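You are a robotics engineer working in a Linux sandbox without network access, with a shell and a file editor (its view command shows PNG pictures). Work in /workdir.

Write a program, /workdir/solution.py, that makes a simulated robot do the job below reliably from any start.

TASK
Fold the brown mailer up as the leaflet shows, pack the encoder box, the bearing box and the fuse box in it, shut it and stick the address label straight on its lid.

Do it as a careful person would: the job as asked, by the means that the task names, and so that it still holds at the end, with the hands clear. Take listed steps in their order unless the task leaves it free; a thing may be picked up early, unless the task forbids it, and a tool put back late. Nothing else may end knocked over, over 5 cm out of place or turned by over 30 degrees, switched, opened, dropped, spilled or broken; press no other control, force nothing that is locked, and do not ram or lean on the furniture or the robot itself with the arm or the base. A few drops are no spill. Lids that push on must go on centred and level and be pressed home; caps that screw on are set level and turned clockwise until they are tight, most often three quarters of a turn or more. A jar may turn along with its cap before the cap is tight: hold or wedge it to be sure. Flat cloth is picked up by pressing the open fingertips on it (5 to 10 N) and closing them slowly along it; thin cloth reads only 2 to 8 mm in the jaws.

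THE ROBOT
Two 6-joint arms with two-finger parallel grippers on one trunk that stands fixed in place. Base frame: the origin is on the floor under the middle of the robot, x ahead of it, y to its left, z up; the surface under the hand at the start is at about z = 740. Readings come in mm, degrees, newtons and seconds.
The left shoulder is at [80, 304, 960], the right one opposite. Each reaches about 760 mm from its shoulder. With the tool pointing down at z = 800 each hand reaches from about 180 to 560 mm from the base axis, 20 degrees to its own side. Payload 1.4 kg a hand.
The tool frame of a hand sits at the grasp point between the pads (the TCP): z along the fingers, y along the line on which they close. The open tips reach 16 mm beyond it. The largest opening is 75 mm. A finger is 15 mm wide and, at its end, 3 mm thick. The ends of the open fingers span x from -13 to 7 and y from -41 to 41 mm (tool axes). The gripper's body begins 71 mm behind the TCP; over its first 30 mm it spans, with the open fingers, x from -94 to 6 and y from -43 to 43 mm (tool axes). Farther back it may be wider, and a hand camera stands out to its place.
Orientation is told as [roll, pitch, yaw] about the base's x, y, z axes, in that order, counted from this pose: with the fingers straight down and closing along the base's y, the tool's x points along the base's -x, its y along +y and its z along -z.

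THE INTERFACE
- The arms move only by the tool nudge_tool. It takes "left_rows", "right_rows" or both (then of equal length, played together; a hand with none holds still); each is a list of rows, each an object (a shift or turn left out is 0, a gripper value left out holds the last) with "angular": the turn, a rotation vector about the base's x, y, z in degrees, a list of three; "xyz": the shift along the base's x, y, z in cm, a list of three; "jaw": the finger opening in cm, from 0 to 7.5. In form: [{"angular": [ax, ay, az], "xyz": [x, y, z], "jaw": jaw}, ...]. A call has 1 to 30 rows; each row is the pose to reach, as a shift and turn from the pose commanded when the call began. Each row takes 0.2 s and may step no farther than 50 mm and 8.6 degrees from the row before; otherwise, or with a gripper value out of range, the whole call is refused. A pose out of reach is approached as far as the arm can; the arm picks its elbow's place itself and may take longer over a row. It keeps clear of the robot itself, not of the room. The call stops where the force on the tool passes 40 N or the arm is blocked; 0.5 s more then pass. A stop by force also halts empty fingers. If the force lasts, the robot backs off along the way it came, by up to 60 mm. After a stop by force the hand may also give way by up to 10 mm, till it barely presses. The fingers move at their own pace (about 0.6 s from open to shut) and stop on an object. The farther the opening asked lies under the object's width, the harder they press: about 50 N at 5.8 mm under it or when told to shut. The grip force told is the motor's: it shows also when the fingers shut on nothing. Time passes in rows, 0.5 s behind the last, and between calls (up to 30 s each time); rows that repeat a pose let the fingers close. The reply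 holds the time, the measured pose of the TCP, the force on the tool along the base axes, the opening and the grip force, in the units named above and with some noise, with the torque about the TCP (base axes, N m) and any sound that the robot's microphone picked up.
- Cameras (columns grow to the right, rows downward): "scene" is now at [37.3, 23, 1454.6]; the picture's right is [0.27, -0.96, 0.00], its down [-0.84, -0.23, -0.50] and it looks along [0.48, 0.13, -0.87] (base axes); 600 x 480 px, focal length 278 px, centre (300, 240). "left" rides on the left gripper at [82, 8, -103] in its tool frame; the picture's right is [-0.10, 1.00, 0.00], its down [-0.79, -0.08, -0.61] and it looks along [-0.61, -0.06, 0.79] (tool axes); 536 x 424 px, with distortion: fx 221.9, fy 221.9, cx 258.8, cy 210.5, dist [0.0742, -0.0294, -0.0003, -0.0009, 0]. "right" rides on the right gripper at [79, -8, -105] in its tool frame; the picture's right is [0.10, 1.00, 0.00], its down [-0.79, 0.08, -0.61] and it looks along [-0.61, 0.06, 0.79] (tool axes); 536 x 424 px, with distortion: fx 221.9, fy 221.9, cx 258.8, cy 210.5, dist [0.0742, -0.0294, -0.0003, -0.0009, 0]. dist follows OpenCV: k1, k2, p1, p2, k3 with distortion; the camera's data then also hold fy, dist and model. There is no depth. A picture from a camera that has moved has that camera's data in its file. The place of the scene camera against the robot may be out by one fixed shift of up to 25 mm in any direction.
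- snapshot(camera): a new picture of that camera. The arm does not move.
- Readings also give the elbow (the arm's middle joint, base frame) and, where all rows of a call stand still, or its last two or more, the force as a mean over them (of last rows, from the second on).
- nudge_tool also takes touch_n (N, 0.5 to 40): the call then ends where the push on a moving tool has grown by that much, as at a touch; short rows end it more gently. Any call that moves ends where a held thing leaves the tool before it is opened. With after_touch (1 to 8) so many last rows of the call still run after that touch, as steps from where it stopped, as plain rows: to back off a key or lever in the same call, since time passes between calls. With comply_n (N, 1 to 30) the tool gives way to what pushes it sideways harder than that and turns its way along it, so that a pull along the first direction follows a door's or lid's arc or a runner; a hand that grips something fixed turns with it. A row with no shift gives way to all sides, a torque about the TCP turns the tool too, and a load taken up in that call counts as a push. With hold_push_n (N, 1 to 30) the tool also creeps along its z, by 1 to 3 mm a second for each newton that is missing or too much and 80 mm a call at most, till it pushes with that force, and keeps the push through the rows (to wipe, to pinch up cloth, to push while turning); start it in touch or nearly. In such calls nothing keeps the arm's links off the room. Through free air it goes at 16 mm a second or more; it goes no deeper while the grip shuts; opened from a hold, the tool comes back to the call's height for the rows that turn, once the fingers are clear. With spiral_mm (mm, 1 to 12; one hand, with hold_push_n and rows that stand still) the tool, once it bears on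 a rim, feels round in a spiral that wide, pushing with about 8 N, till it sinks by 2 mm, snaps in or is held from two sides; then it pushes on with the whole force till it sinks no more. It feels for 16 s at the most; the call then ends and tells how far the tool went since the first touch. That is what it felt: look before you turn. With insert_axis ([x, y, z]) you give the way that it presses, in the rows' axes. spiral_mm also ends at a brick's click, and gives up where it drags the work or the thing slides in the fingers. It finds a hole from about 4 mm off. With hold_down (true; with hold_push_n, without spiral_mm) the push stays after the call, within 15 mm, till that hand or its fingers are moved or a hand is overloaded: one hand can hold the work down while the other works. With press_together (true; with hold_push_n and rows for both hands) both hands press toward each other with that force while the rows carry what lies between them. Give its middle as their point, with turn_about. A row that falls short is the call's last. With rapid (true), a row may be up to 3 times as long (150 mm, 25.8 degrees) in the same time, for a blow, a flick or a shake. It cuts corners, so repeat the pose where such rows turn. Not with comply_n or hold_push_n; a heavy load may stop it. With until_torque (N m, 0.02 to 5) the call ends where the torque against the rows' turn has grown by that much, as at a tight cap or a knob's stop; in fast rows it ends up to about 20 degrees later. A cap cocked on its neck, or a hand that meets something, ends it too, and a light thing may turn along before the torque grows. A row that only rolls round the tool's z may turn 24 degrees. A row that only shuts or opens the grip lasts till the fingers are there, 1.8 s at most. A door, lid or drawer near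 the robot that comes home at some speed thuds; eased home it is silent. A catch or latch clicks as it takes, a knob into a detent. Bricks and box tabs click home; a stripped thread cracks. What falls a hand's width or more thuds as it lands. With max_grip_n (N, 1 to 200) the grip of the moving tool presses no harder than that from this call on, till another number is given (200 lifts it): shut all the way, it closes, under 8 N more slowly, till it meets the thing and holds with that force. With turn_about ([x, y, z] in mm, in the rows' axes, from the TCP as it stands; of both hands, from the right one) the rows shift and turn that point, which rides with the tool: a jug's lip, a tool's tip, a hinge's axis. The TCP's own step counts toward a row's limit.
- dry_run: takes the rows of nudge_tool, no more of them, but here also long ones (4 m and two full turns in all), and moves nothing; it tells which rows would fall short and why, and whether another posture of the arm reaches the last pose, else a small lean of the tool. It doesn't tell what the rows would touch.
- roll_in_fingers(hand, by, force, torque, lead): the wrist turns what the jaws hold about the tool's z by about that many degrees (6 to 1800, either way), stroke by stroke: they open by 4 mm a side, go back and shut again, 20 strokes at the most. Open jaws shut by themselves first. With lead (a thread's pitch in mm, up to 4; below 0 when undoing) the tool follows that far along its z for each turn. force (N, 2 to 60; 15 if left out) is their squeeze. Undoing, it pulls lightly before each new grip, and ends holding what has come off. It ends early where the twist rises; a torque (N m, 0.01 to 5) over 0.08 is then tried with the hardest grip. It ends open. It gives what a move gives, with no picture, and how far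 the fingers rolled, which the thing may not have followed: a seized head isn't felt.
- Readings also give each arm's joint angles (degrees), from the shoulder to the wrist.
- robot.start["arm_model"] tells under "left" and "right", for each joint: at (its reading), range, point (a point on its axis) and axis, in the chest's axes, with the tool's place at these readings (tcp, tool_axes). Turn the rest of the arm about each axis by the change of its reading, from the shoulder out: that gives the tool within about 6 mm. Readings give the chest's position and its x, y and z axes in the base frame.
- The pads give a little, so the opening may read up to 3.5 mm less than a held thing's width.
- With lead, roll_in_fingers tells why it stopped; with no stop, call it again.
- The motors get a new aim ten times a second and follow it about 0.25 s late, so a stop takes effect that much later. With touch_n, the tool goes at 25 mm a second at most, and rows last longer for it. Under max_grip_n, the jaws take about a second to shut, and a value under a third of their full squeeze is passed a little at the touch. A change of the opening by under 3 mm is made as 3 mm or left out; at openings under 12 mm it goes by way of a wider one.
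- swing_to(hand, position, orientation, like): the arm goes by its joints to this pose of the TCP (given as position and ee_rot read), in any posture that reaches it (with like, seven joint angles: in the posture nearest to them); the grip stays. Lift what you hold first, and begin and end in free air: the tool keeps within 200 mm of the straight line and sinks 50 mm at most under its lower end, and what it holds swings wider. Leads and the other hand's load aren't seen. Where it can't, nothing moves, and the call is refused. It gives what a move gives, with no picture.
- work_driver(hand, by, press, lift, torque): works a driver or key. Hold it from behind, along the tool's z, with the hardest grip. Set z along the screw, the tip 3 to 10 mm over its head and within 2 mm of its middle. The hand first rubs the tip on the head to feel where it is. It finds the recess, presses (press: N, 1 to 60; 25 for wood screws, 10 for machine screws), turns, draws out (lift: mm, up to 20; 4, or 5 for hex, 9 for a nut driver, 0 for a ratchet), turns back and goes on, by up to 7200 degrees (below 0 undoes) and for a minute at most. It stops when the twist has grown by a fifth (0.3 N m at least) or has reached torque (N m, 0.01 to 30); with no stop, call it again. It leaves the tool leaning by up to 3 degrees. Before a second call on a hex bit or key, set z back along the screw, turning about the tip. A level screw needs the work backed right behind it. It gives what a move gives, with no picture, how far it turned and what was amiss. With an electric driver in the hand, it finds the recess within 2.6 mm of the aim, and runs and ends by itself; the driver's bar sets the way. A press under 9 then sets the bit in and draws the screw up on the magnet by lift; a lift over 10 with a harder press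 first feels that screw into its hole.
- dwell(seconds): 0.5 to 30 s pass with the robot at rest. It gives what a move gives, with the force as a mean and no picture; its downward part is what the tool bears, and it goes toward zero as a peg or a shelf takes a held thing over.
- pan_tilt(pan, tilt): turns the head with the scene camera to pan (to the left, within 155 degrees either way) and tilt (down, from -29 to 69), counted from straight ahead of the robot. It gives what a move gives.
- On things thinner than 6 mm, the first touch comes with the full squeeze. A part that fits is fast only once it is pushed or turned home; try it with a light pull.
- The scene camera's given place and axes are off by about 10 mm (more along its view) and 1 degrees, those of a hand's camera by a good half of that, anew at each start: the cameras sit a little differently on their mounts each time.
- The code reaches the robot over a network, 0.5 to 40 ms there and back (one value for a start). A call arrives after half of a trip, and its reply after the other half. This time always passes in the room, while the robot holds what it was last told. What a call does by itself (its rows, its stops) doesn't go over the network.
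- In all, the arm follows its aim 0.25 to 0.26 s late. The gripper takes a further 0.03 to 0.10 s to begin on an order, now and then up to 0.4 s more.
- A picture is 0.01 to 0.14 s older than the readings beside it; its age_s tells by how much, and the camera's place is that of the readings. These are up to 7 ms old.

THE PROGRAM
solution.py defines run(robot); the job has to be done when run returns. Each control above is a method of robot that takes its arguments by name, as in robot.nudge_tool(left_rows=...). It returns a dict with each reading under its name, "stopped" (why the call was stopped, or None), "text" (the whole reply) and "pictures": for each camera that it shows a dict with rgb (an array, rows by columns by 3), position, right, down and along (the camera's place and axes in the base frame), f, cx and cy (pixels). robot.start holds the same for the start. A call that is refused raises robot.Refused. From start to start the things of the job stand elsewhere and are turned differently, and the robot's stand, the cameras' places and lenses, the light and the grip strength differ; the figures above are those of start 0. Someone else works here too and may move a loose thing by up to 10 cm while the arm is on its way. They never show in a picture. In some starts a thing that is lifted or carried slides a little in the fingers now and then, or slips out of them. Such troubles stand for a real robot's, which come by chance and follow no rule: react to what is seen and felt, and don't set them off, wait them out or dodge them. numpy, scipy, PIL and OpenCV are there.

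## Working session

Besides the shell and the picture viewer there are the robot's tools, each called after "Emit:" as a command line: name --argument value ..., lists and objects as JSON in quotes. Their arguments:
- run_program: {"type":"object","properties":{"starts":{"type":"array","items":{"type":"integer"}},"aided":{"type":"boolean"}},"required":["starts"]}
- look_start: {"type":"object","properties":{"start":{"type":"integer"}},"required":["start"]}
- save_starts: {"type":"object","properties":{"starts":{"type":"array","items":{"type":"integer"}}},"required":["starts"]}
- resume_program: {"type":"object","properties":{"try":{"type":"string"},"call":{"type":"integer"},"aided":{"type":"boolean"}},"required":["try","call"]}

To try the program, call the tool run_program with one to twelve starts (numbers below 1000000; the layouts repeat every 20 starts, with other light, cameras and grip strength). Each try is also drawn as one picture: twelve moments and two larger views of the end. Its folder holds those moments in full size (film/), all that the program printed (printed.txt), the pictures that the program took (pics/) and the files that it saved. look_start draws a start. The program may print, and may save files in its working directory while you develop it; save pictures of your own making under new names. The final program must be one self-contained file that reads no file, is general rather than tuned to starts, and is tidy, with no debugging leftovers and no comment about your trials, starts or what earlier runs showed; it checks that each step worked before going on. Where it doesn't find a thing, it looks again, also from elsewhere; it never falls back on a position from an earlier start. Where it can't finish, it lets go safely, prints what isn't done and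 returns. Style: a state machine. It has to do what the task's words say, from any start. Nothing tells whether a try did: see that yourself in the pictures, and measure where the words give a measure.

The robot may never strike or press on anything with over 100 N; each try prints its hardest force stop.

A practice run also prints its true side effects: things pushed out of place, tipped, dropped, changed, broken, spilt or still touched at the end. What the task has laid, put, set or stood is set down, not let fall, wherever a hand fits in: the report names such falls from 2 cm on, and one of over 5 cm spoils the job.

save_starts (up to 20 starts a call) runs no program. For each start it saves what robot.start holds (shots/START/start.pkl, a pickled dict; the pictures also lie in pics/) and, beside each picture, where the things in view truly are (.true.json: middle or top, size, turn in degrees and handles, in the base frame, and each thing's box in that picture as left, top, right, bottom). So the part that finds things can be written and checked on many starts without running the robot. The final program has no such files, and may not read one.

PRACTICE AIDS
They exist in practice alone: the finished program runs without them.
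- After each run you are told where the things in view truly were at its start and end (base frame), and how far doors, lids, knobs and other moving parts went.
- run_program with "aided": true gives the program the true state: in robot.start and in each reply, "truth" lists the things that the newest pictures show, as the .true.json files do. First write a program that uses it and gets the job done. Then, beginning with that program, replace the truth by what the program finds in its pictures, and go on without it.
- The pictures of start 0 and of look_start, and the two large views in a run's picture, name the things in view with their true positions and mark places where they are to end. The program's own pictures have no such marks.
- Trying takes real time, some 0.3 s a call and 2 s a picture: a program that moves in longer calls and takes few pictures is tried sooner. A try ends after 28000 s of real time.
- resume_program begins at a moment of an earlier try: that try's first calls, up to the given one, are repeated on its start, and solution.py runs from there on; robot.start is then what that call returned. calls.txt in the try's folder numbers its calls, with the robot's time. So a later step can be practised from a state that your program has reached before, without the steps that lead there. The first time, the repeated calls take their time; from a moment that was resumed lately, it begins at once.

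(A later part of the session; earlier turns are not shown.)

View /workdir/v/a.png

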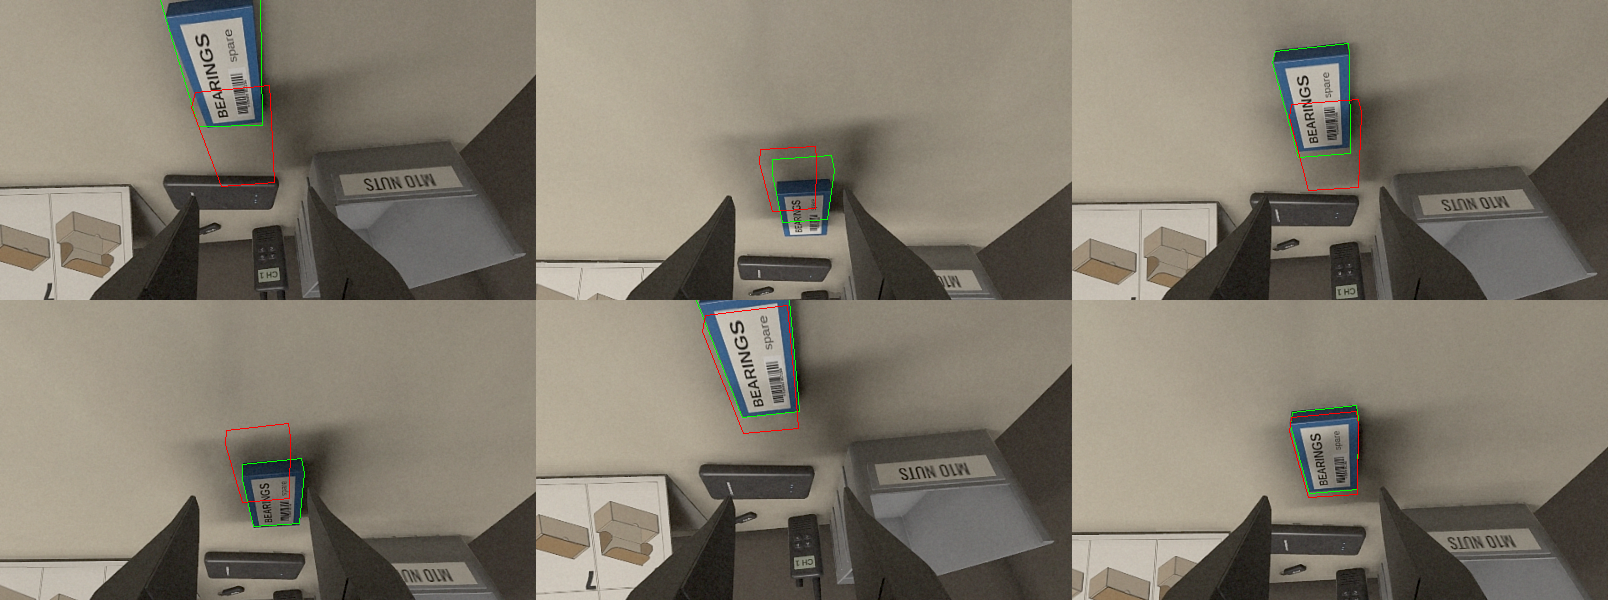

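```bash
cd /workdir && ls && wc -l src/*.py && cat mk.sh && cat exp.py && cat src/dev.py
```

```text
__pycache__
cal1.pkl
cal1.py
cal2.py
cal3.pkl
cal3.py
cal4.py
cal5.py
cam.py
ck.py
ed.py
exp.py
expbase.py
fake.py
fit0.py
fk.sh
kin.py
lay.py
lg.sh
lib0.py
mk.sh
old
p.sh
pics
runs
shots
solution.py
src
start0
t1.py
t10.py
t11.py
t12.py
t13.py
t14.py
t15.py
t16.py
t17.py
t18.py
t19.py
t2.py
t20.py
t21.py
t22.py
t23.py
t24.py
t25.py
t26.py
t27.py
t28.py
t29.py
t3.py
t30.py
t4.py
t5.py
t6.py
t7.py
t8.py
t9.py
v
vt.py
   215 src/a_geom.py
   309 src/b_motion.py
   105 src/c_camera.py
   187 src/d_mailer.py
   157 src/dev.py
   147 src/e_fit.py
   555 src/f_work.py
   203 src/g_scene.py
   323 src/h_plan.py
   517 src/i_job.py
  2718 total
#!/bin/bash
cd /workdir; cat src/[a-z]_*.py src/dev.py ${1:-exp.py} > solution.py; python3 -m py_compile solution.py
Job.MOST_TRIES=3

import pickle, os, glob, gzip, inspect, time, traceback, sys
np.set_printoptions(precision=1, suppress=True, linewidth=220)
def truth(o): return {t['name'].replace('brown mailer ',''):t for t in o.get('truth',[])}
SHORT={'front wall':'F','back wall':'B','lid':'Lid','tuck flap':'T'}
for s_ in SIDES:
    for a_,b_ in (('outer wall','o'),('wall top','t'),('inner wall','i'),('front ear','fe'),('back ear','be'),('lid wing','w')): SHORT[f'{s_} {a_}']=s_[0].upper()+b_
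TRUE={('wall',-1):'front wall',('wall',1):'back wall','lid':'lid','tuck':'tuck flap'}
for s_,n_ in((-1,'left'),(1,'right')): TRUE.update({('outer',s_):n_+' outer wall',('top',s_):n_+' wall top',('inner',s_):n_+' inner wall',('ear',s_,-1):n_+' front ear',('ear',s_,1):n_+' back ear',('wing',s_):n_+' lid wing'})
LOG=[None]; DEV=dict(stop=None,touch=False,abort=False,hook=None)
def log(*a):
    if LOG[0]: print(*a,file=LOG[0],flush=True)
def say(*a): print(*a); log(*a)
class Counting:
    def __init__(s,robot,n=0): s._r=robot; s.n=n; s.start=robot.start; s.Refused=robot.Refused; s.last=robot.start; s.T=truth(robot.start); s.clock=robot.start['clock']
    def __getattr__(s,name):
        f=getattr(s._r,name)
        def call(**k):
            s.n+=1
            try: o=f(**k)
            except s.Refused as e: log('   REFUSED',s.n,str(e)[:200]); raise
            s.last=o; s.T.update(truth(o)); s.clock=o.get('clock',s.clock)
            for ln in o['text'].split('\n'):
                if any(w in ln.lower() for w in('sound','click','thud','heard')): log('   SOUND',s.n,ln[:100])
                if 'short' in ln: log('   SHORT',s.n,ln[:160])
            if o.get('stopped'): log('   STOP',s.n,o['stopped'][:160])
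            return o
        return call
def true_mailer(rig):
    t=rig.robot.T
    if 'brown mailer' not in t: return None
    m=t['brown mailer']; A=np.zeros(len(PANELS))
    for n,k in TRUE.items():
        if k in t: A[INDEX[n]]=t[k]['now']
    M=Mailer([*m['centre'][:2],m['yaw']],A); M.tilt=m['tilt']; return M
def shape(m,old=None): return f'M{np.round(m.place)} '+(f't{m.tilt:.0f} ' if getattr(m,'tilt',0)>.9 else '')+' '.join(f'{SHORT[k]}={m[n]:.0f}' for n,k in TRUE.items() if abs(m[n]-(old[n] if old else 0))>.9)
class Pk(pickle.Pickler):
    def persistent_id(s,o):
        if isinstance(o,Counting): return 'ROBOT'
        return o.__name__ if isinstance(o,type) and globals().get(o.__name__) is o and o.__module__==Pose.__module__ else None
    def reducer_override(s,o):
        if isinstance(o,View):
            d={k:v for k,v in vars(o).items() if not(isinstance(v,np.ndarray) and v.size>999)}; d['mask']=np.packbits(o.open>0,axis=1) if hasattr(o,'open') else None
            return object.__new__,(View,),d
        if isinstance(o,np.ndarray) and o.shape==CELLS.shape[:2]: return np.asarray,(np.round(o).astype('i2').tolist(),'f4')
        return NotImplemented
class Unp(pickle.Unpickler):
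    def persistent_load(s,n): return None if n=='ROBOT' else globals()[n]
def dump(o,f):
    with gzip.open(f,'wb',1) as h: Pk(h).dump(o)
def undump(f):
    try: return Unp(gzip.open(f,'rb')).load()
    except gzip.BadGzipFile: return Unp(open(f,'rb')).load()
def checkpoint(job,name):
    tr=job.troubles; job.troubles=None; _ck(job,name); job.troubles=tr
def _ck(job,name):
    rig=job.rig; r=rig.robot; rig.reply={k:v for k,v in rig.reply.items() if k!='pictures'}; p=rig.reply
    dump((job,r.T),f'ck_{r.n}_{name}.pkl'); print(r.n,name,r.clock,*p['left_position'],*p['right_position'],file=open('cks.txt','a'))
def restore(robot):
    st=robot.start; best=None
    for f in sorted(glob.glob('/workdir/runs/*/cks.txt'),key=os.path.getmtime,reverse=True)[:40]:
        for ln in open(f):
            w=ln.split(); e=np.abs(np.array(w[3:],float)-np.r_[st['left_position'],st['right_position']]).max()+min(abs(st['clock']-float(w[2])),5)/3
            if best is None or e<best[0]-.1: best=e,os.path.dirname(f)+f'/ck_{w[0]}_{w[1]}.pkl',int(w[0])
    print('restored',best[1],round(best[0],1)); job,T=undump(best[1]); r=Counting(robot,best[2]); r.T={**T,**r.T}; job.rig.robot=r; job.rig.take(st); job.troubles=Job(r).troubles if 'left' in st.get('pictures',{}) and 'right' in st['pictures'] else (Trouble,r.Refused,ValueError,IndexError,cv2.error); job.tries.clear(); return job
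_g=np.array([(u,v,-1.5) for u in np.arange(-243,244,5.) for v in np.arange(-119,276,5.)]); _o=PANEL_MAP[((_g[:,1]+300)*2).astype(int),((_g[:,0]+300)*2).astype(int)]
FINE,FINE_PANEL=np.vstack([_g[_o>=0],RIM]),np.r_[_o[_o>=0],RIM_PANEL]
def touching(m,pose,w,lim=2):
    q=pose.inv()(m.locate(FINE,FINE_PANEL)); out=[]
    for nm,h in zip(('f-','f+','body','wrist','cam'),hand_faces(round(w))):
        d=(q@h[:,:3].T+h[:,3]).max(1)-1.5
        for i in np.unique(FINE_PANEL[d<lim]):
            k=np.nonzero(FINE_PANEL==i)[0]; k=k[d[k].argmin()]
            out.append(f"{nm}:{SHORT[TRUE[PANELS[i].name]] if i else 'floor'}{d[k]:.0f}"+(f"@{q[k].round().astype(int).tolist()}".replace(' ','') if nm[0]=='f' and q[k][2]<5 else ''))
    return ' '.join(out)
def wrapped(cls,name):
    def deco(f):
        old=getattr(cls,name); setattr(cls,name,lambda self,*a,**k:f(old,self,*a,**k))
    return deco
@wrapped(Rig,'play')
def _(old,rig,paths,settle=0,**k):
    f=sys._getframe(2)
    while f.f_code.co_name in('play','go','<lambda>','_'): f=f.f_back
    tag=f.f_code.co_name+('<'+f.f_back.f_code.co_name if f.f_code.co_name in('reach','press','let_go') else '')
    low=min(a.margin(s.pose) for a,st in paths.items() for s in st)
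    try: old(rig,paths,settle,**k)
    finally:
        t=true_mailer(rig); m=rig.mailer
        if m:
            here=Mailer(m.place+(t.place-rig.t0.place),t.angles) if t and getattr(rig,'t0',None) else m
            shown=getattr(rig,'shown',None); changed=t and (shown is None or np.abs(np.r_[t.place-shown.place,t.angles-shown.angles]).max()>.95)
            if not tag.startswith('reach') or changed or low<0:
                log(f' [{rig.robot.n}] {tag}: '+''.join(f'{a.side[0]}{here.pose.inv()(a.pose(TIP)).round().astype(int).tolist()} e{(a.pose.minus(a.goal)[:3]@m.pose.R).round().astype(int).tolist()} w{a.width:.1f} {"F"+str(a.force.round().astype(int).tolist())+" " if np.linalg.norm(a.force)>14 else ""}'.replace(', ',',') for a in paths)+(f'LOW{low:.0f} ' if low<0 else '')+(shape(t,shown) if changed else '')+(''.join(f' |{a.side[0]} '+touching(here,a.pose,a.width) for a in paths) if t else ''))
            if changed: rig.shown=t
@wrapped(Rig,'look')
def _(old,rig,arm):
    v=old(rig,arm); v.pic=f'{rig.robot.n}_{arm.side}'; v.white=arm.white; return v
@wrapped(Rig,'overview')
def _(old,rig):
    v=old(rig); v.pic=f'{rig.robot.n}_scene'; v.white=rig.white; return v
@wrapped(Rig,'resync')
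def _(old,rig,arm):
    old(rig,arm); log('   resync',arm.side)
@wrapped(Route,'__init__')
def _(old,r,arm,start,end,w,w2,*a):
    old(r,arm,start,end,w,w2,*a); p=[r.penalty(x,y,w2 if i else w) for i,(x,y) in enumerate(zip(r.poses,r.poses[1:]))]
    if max(p)>0 or r.ends[1][2]<0: log('   ROUTE',arm.side,'penalty',np.round(p),'ends',np.round([e[2] for e in r.ends]))
@wrapped(Job,'fitted')
def _(old,job,views,guesses,spreads,shift=3.0):
    rig=job.rig; t=true_mailer(rig); dump((views,guesses,spreads,shift,t),f'fit_{rig.robot.n}.pkl'); fit=old(job,views,guesses,spreads,shift); m=fit.mailer
    if t:
        d=m.place-t.place; d[2]=wrap(d[2]); rig.t0=Mailer(t.place+0,t.angles); rig.t0.place[2]=m.place[2]-d[2]; rig.t0.place[2]=t.place[2]
        log(f' [{rig.robot.n}] SEE {len(views)}v {fit.agreeing}/{fit.expected} d{d} '+' '.join(f'{SHORT[k]}={m[n]:.0f}/{t[n]:.0f}'+'!'*int(abs(m[n]-t[n])>4) for n,k in TRUE.items() if abs(m[n]-t[n])>2 or (n in spreads and spreads[n]>5)))
    else: log(f' [{rig.robot.n}] SEE {len(views)}v {fit.agreeing}/{fit.expected} {shape(m)}')
    return fit
@wrapped(Job,'still_there')
def _(old,job,arm):
    r=old(job,arm); t=true_mailer(job.rig); d=t and job.rig.mailer.place-t.place; log(f' [{job.rig.robot.n}] GLANCE {r} d{d}'); return r
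@wrapped(Job,'sight_blank')
def _(old,job):
    old(job); t=true_mailer(job.rig); log('   cal',len(job.sightings),'blank',job.rig.mailer.place,t and t.place)
    for a in job.rig.arms.values(): log('   ',a.errors)
_way=way_to
def way_to(rig,m,goal):
    c,g,p=_way(rig,m,goal); log(f'   WAY cost {c:.0f} best goal {goal.min():.0f}@{PLACES[goal.argmin()]}',g and (type(g).__name__,getattr(g,'arm',rig.left).side,getattr(g,'pose',Pose()).p),g and p[-1]); return c,g,p
_fb=find_box
def find_box(view,name,near=None):
    b=_fb(view,name,near)
    if 'scene' not in getattr(view,'pic','scene') and JOB:
        t=JOB[0].rig.robot.T.get(name); log('   box',view.pic,name,b and (b.place,round(b.level)),t and (t['centre'],t['yaw'],t['tilt']))
    return b
JOB=[]
for _n in [n for n in STATES]:
    def _mk(n):
        @wrapped(Job,n)
        def _(old,job):
            name=n+(str(job.fold_number) if n=='fold' else str(len(job.packed)) if n=='pack' else ''); r=job.rig.robot
            if r.n: checkpoint(job,name)
            t=true_mailer(job.rig); log(f'== {name} {FOLDS[job.fold_number].name if n=="fold" else ""} call {r.n} t={r.clock:.0f} real={time.time()-T0[0]:.0f} {t and shape(t)}')
            if DEV['stop'] and name==DEV['stop']: raise SystemExit
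            try: return old(job)
            except job.troubles as e:
                log('!! TROUBLE',name,str(e)[:120])
                if not isinstance(e,(Trouble,r.Refused)): say(traceback.format_exc()[-700:])
                if DEV['abort']: print('TROUBLE',name,e); raise SystemExit
                raise
    _mk(_n)
T0=[0]
def run(robot):
    LOG[0]=open('log.txt','w'); T0[0]=time.time()
    job=Job(Counting(robot)) if robot.start['clock']==0 else restore(robot); JOB.append(job)
    try:
        if DEV['hook']: DEV['hook'](job)
        job.run()
    except SystemExit: pass
    except Exception: say(traceback.format_exc()[-900:])
    t=true_mailer(job.rig); say('END',job.state,job.fold_number,len(job.packed),f't={job.rig.robot.clock:.0f}',t and shape(t))
```

```bash
cd /workdir && cat src/b_motion.py
```

```text
# -------------------------------------------------------------------- motion

PLAY = np.array([0.42, 0.6, 0.95, 1.27, 1.03, 0.82])     # degrees by which friction holds each joint back
PLAY_PER_LOAD = np.array([0.0, 0.1, 0.0, 0.0, 0.0, 0.0])
DROOP = np.array([0.0, -0.25, -0.08, 0.0, 0.0, 0.0])
STIFFNESS = np.array([80.0, 80, 80, 10, 10, 10])         # N m per radian
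BACKLASH = np.array([0.18, 0.01, 0.0, 0.02, 0.06, 0.03])
FLEX = 0.07                                              # the links' give, as a share of the motors'
SAG = np.array([0.0, 0.06, 0.03, 0.35, 0.5, 0.1])        # degrees per N m of the arm's own weight
MASSES = np.array([1.5, 1.0, 0.45, 0.4, 0.75])
MOST_STRAIN = 80.0                                       # mm by which a command may lie beyond what the hand touches
ROW_MM, ROW_DEG, MAX_ROWS = 48.0, 8.3, 30

# What calibration finds for each arm: joint offsets, the shift and turn of its root, those of its camera.
USUAL_ERRORS = np.r_[np.zeros(10), -0.93, np.zeros(7)]
ERROR_SPREAD = np.r_[1, 0.4, 0.4, 4, 2, 4, 15, 8, 8, 0.25, 0.25, 0.25, 5, 5, 5, 0.5, 0.5, 0.5]


class Trouble(Exception):
    """Something went wrong that looking again and trying anew may mend."""


class Step:
    """One row of a hand's path: true pose, opening (mm) and the force (N) to press with."""

    def __init__(self, pose, jaw=None, push=None):
        self.pose, self.jaw, self.push = pose, jaw, np.zeros(3) if push is None else push


class Arm:
    def __init__(self, side, reading):
        self.side = side
        self.link = Linkage(side)
        self.errors = USUAL_ERRORS.copy()
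        self.read(reading)
        self.command = self.link.forward(self.q)
        self.mount = self.command.inv() * View(reading["pictures"][side]).pose
        self.white = np.ones(3)
        self.load = np.zeros((0, 3))        # points on what the hand carries, in its tool's axes
        self.heading, self.stopped = np.zeros(6), False
        self.goal = self.pose
        self.jaw = self.width

    def read(self, reading):
        get = lambda name: reading[f"{self.side}_{name}"]
        self.q = self.link.inverse(Pose(get("position"), from_rpy(get("ee_rot"))))
        self.force = np.array(get("ft_force"))
        self.width = get("grip_width")
        self.squeeze = get("gripper_force")

    def weight(self, q):
        """The torque (N m) of the arm's own weight at each joint."""
        pose, points, axes = self.link.chain(q)
        centres = np.vstack([(points[1:5] + points[2:]) / 2, pose([-35, 0, -95])])
        torques = np.cross((centres - points[:, None]) / 1000, -9.81 * Z) @ axes[..., None]
        return np.triu(torques[..., 0], -1) @ MASSES

    def root(self, errors):
        R = turn(errors[9:12])
        return Pose(self.link.root + errors[6:9] - R @ self.link.root, R)

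    def tool(self, joints, errors):
        return self.root(errors) * self.link.forward(joints + errors[:6])

    def camera(self, joints, errors):
        return self.tool(joints, errors) * self.mount.nudged(errors[12:])

    @property
    def joints(self):
        """The joint readings with what the gears and links give way."""
        lead = self.link.inverse(self.command) - self.q
        return self.q + SAG * self.weight(self.q) - BACKLASH * np.clip(lead / PLAY, -1, 1) - FLEX * lead

    @property
    def pose(self):
        return self.tool(self.joints, self.errors)

    def joints_for(self, pose):
        q = self.link.inverse(self.root(self.errors).inv() * pose) - self.errors[:6]
        return q - SAG * self.weight(q)

    def margin(self, pose):
        """Degrees left to the nearest joint limit, for a pose or a stack of poses; below zero it is out of reach."""
        root = self.root(self.errors).inv()
        q = self.link.inverse(Pose(root(pose.p), root.R @ pose.R)) - self.errors[:6]
        return np.minimum(q - JOINT_MIN, JOINT_MAX - q).min(-1)

    def spare(self, pose):
        """Like the margin, with every five millimetres between the hand and the trunk counted as a degree."""
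        return min(self.margin(pose), trunk_gap(self.link.forward(self.joints_for(pose))(BULK)) / 5)

    def solids(self):
        """The hand and the forearm as convex clouds of points."""
        pose, spine = self.pose, self.link.spine(self.q)
        cube = np.array([(x, y, z) for x in (-1, 1) for y in (-1, 1) for z in (-1, 1)]) * 42
        links = [np.vstack([a + cube, b + cube]) for a, b in zip(spine, spine[1:])]
        return [pose(part) for part in hand_parts(round(self.width))] + links

    def commands(self, steps):
        """Poses to command so that the joints, held back by friction, follow the steps."""
        q, poses = self.q.copy(), []
        for step in steps:
            wanted = self.joints_for(step.pose)
            moving = np.abs(wanted - q) > 0.2
            self.heading = np.where(moving, np.sign(wanted - q), 0.7 * self.heading)
            q = np.where(moving, wanted, q)
            J = self.link.jacobian(wanted)
            torque = J.T @ step.push
            torque /= max(1, 1000 * np.linalg.norm(J @ (torque / STIFFNESS)) / MOST_STRAIN)
            play = PLAY + PLAY_PER_LOAD * np.abs(torque - self.weight(wanted))
            aim = wanted + DROOP + self.heading * BACKLASH + (1 + FLEX) * (self.heading * play + np.degrees(torque / STIFFNESS))
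            poses.append(self.link.forward(np.clip(aim, JOINT_MIN + 0.5, JOINT_MAX - 0.5)))
        return poses


def line(start, end, mm=40.0, deg=7.0, jaw=None, push=None):
    """Steps along a straight line."""
    d = end.minus(start)
    n = int(max(1, np.ceil(np.linalg.norm(d[:3]) / mm), np.ceil(np.linalg.norm(d[3:]) / deg)))
    return [Step(start.nudged(d * (i + 1) / n), jaw, push) for i in range(n)]


class Route:
    """The shortest way for a hand between two poses that keeps off the obstacles, by way of some trial poses."""

    MARGIN = 20.0

    def __init__(self, arm, start, end, width, end_width, obstacles, table):
        self.arm, self.obstacles, self.table = arm, obstacles, table
        self.ends = [(pose, w, min(self.gap(pose, w), self.MARGIN)) for pose, w in ((start, width), (end, end_width))]
        nodes = [start, end] + [pose for pose in self.trials(start, end) if self.gap(pose, max(width, end_width)) > 5]
        places, axes = np.array([n.p for n in nodes]), np.array([n.R for n in nodes])
        angles = np.degrees(np.arccos(np.clip((np.einsum("aij,bij->ab", axes, axes) - 1) / 2, -1, 1)))
        cost = np.hypot(np.linalg.norm(places - places[:, None], axis=-1), 4 * angles) + 30
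        known = set()
        while True:
            before, path = dijkstra(cost, indices=0, return_predecessors=True)[1], [1]
            while path[0]:
                path.insert(0, before[path[0]])
            fresh = set(zip(path, path[1:])) - known
            if not fresh or len(known) > 400:
                break
            for a, b in fresh:
                cost[a, b] += self.penalty(nodes[a], nodes[b], end_width if a else max(width, end_width * (b == 1)))
            known |= fresh
        self.poses = [nodes[i] for i in path]

    def trials(self, start, end):
        chance = np.random.default_rng(0)
        poses = [pose.shifted(way * far) for pose in (start, end) for way in (Z, -pose.R[:, 2]) for far in (45, 100, 170)]
        link = self.arm.link
        first, last = (np.clip(link.inverse(pose), JOINT_MIN, JOINT_MAX) for pose in (start, end))
        for share in chance.uniform(size=60):
            pose = Pose(start.toward(end, share).p + chance.normal(0, 90, 3), link.forward(first + share * (last - first)).R)
            pose.p[2] = chance.uniform(830, 1030)
            poses.append(pose.nudged(np.r_[0, 0, 0, chance.normal(0, 10, 3)]))
        return poses

    def gap(self, pose, width):
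        """The least room around the hand, its load and the forearm; a joint near its limit counts as little room."""
        points, radii = self.obstacles[:, :3], self.obstacles[:, 3]
        spine = self.arm.link.spine(self.arm.link.inverse(pose))[1:]
        gaps = [segment_gap(a, b, points) - 36 for a, b in zip(spine, spine[1:])] + [hand_gap(pose, width, points)]
        hand = pose(np.vstack(hand_parts(round(width)) + [self.arm.load]))
        if len(self.arm.load):
            gaps.append(cdist(pose(self.arm.load), points).min(0))
        return min((np.min(gaps, 0) - radii).min(), hand[:, 2].min() - TABLE - CARD, self.table.clearance(hand).min(),
                   trunk_gap(pose(BULK)) + self.MARGIN - 8, 5 * self.arm.margin(pose) + self.MARGIN)

    def penalty(self, a, b, width):
        for step in line(a, b, 20, 8)[::-1]:
            wanted = min([self.MARGIN] + [room + 0.2 * np.linalg.norm(step.pose.p - pose.p) for pose, _, room in self.ends])
            lack = wanted - 2 - self.gap(step.pose, width)
            if lack > 0:
                return 2000 + 100 * max(lack, *(wanted - self.gap(s.pose, width) for s in line(a, b, 45, 15)))
        return 0


class Rig:
    """Both arms, moved by true poses."""

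    def __init__(self, robot):
        self.robot = robot
        self.arms = {side: Arm(side, robot.start) for side in SIDES}
        self.left, self.right = self.arms["left"], self.arms["right"]
        self.reply = robot.start
        self.mailer, self.table, self.clicks = None, None, 0
        self.white, self.head = np.ones(3), None        # the scene camera's colour of the table, and its true pose

    def take(self, reply):
        self.reply = reply
        self.clicks += "heard: click" in reply["text"]
        for arm in self.arms.values():
            arm.read(reply)

    def play(self, paths, settle=0, **options):
        """Runs {arm: steps} together, the shorter path waiting at its end, then rests for some rows."""
        count = max(len(steps) for steps in paths.values()) + settle
        tracks = {}
        for arm, steps in paths.items():
            aims = list(zip(arm.commands(steps), (step.jaw for step in steps)))
            tracks[arm] = [(arm.command, None)] + aims + aims[-1:] * (count - len(steps))
            arm.goal = steps[-1].pose
        rows = []
        for i in range(count):
            gaps = [track[i + 1][0].minus(track[i][0]) for track in tracks.values()]
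            parts = int(max(max(np.linalg.norm(g[:3]) / ROW_MM, np.linalg.norm(g[3:]) / ROW_DEG) for g in gaps)) + 1
            for k in range(1, parts + 1):
                rows.append({arm: (track[i][0].toward(track[i + 1][0], k / parts), track[i + 1][1])
                             for arm, track in tracks.items()})
        while rows:
            done = self.send(rows[:MAX_ROWS], options)
            if not done:
                raise Trouble(f"a move was cut short ({self.reply['stopped'] or 'out of reach'})")
            rows = self.bridge(rows[done:])

    def bridge(self, rows):
        """The rows, led in from where the hands are commanded now."""
        if not rows:
            return rows
        gaps = [pose.minus(arm.command) for arm, (pose, _) in rows[0].items()]
        parts = int(max(max(np.linalg.norm(g[:3]) / ROW_MM, np.linalg.norm(g[3:]) / ROW_DEG) for g in gaps)) + 1
        return [{arm: (arm.command.toward(pose, k / parts), None) for arm, (pose, _) in rows[0].items()}
                for k in range(1, parts)] + rows

    def send(self, rows, options):
        """One call; returns how many rows are done, or 0 if it was stopped by anything but a giving grip."""
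        arguments = dict(options)
        for arm in rows[0]:
            sent = arguments[f"{arm.side}_rows"] = []
            for row in rows:
                pose, jaw = row[arm]
                d = pose.minus(arm.command)
                sent.append({"xyz": (d[:3] / 10).tolist(), "angular": d[3:].tolist()})
                if jaw is not None:
                    sent[-1]["jaw"] = jaw / 10
                    arm.jaw = jaw
        self.take(self.robot.nudge_tool(**arguments))
        stop = self.reply["stopped"] or ""
        whole = not stop and "short" not in self.reply["text"]
        gave = re.search(r"row (\d+).*left the tool", stop)
        for arm in self.arms.values() if stop else rows[0]:
            arm.command = rows[-1][arm][0] if whole else arm.link.forward(arm.q)
            arm.stopped |= not whole
            if not whole and not gave:
                arm.goal = arm.pose
        return len(rows) if whole else max(int(gave.group(1)) - 1, 1) if gave else 0

    def resync(self, arm):
        """After a stop the robot sets its own command: finds it again by rocking the joints in free air."""
        middle, misses = arm.link.inverse(arm.command), []
        for sway in (-2.5, 2.5):
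            aim = middle + sway * np.array([0.5, -0.8, 1, -1, 1, 1])
            halfway = arm.command.toward(arm.link.forward(aim), 0.5)
            self.send([{arm: (pose, None)} for pose in [halfway] + [arm.link.forward(aim)] * 3], {})
            misses.append(arm.q + DROOP - aim)
        arm.command = arm.link.forward(aim + np.mean(misses, 0))
        arm.goal, arm.stopped = arm.pose, False

    def go(self, arm, pose, settle=0, **how):
        self.play({arm: line(arm.goal, pose, **how)}, settle)

    def wait(self, seconds):
        self.take(self.robot.dwell(seconds=seconds))

    def expect(self, arm, least, most):
        """Checks by their opening that the fingers hold what they should."""
        if not least <= arm.width <= most:
            raise Trouble(f"the {arm.side} hand holds {arm.width:.0f} mm instead of {least:.0f} to {most:.0f}")

    def other(self, arm):
        return self.left if arm is self.right else self.right

    def obstacles(self, arm):
        """Points that a hand must keep off, each with a radius."""
        other = self.other(arm)
        spine = other.link.spine(other.q)
        links = np.vstack([np.linspace(a, b, 6) for a, b in zip(spine, spine[1:])])
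        clouds = [(self.mailer.skin(), CARD / 2), (other.pose(hand_cloud(round(other.width))), 8), (links, 50)]
        return np.vstack([np.c_[cloud, np.full(len(cloud), radius)] for cloud, radius in clouds])

    def reach(self, arm, pose, jaw=None, settle=0):
        """Through free air to a pose."""
        width = arm.width if jaw is None else jaw
        ways = Route(arm, arm.goal, pose, arm.width, width, self.obstacles(arm), self.table).poses
        steps = line(*ways[:2]) if len(ways) > 2 else []
        for a, b in list(zip(ways, ways[1:]))[len(ways) > 2:]:
            steps += [Step(a, jaw)] + line(a, b, jaw=jaw)
        self.play({arm: steps}, settle)

    def look(self, arm):
        """A picture from a hand's camera, placed by the calibration, with the arms masked out."""
        view = View(self.robot.snapshot(camera=arm.side)["pictures"][arm.side], arm.white)
        view.pose, view.joints = arm.camera(arm.joints, arm.errors), arm.joints
        for solid in arm.solids()[:3] + self.other(arm).solids():
            view.hide(solid, 5)
        view.note_table(self.table)
        return view

    def overview(self):
        """A picture from the scene camera, with the arms masked out."""
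        view = View(self.robot.snapshot(camera="scene")["pictures"]["scene"], self.white)
        if self.head:
            view.pose, view.doubt = self.head, np.repeat([3, 0.25], 3)
            view.note_table(self.table)
        for solid in self.left.solids() + self.right.solids():
            view.hide(solid, 3 if self.head else 10)
        return view
```

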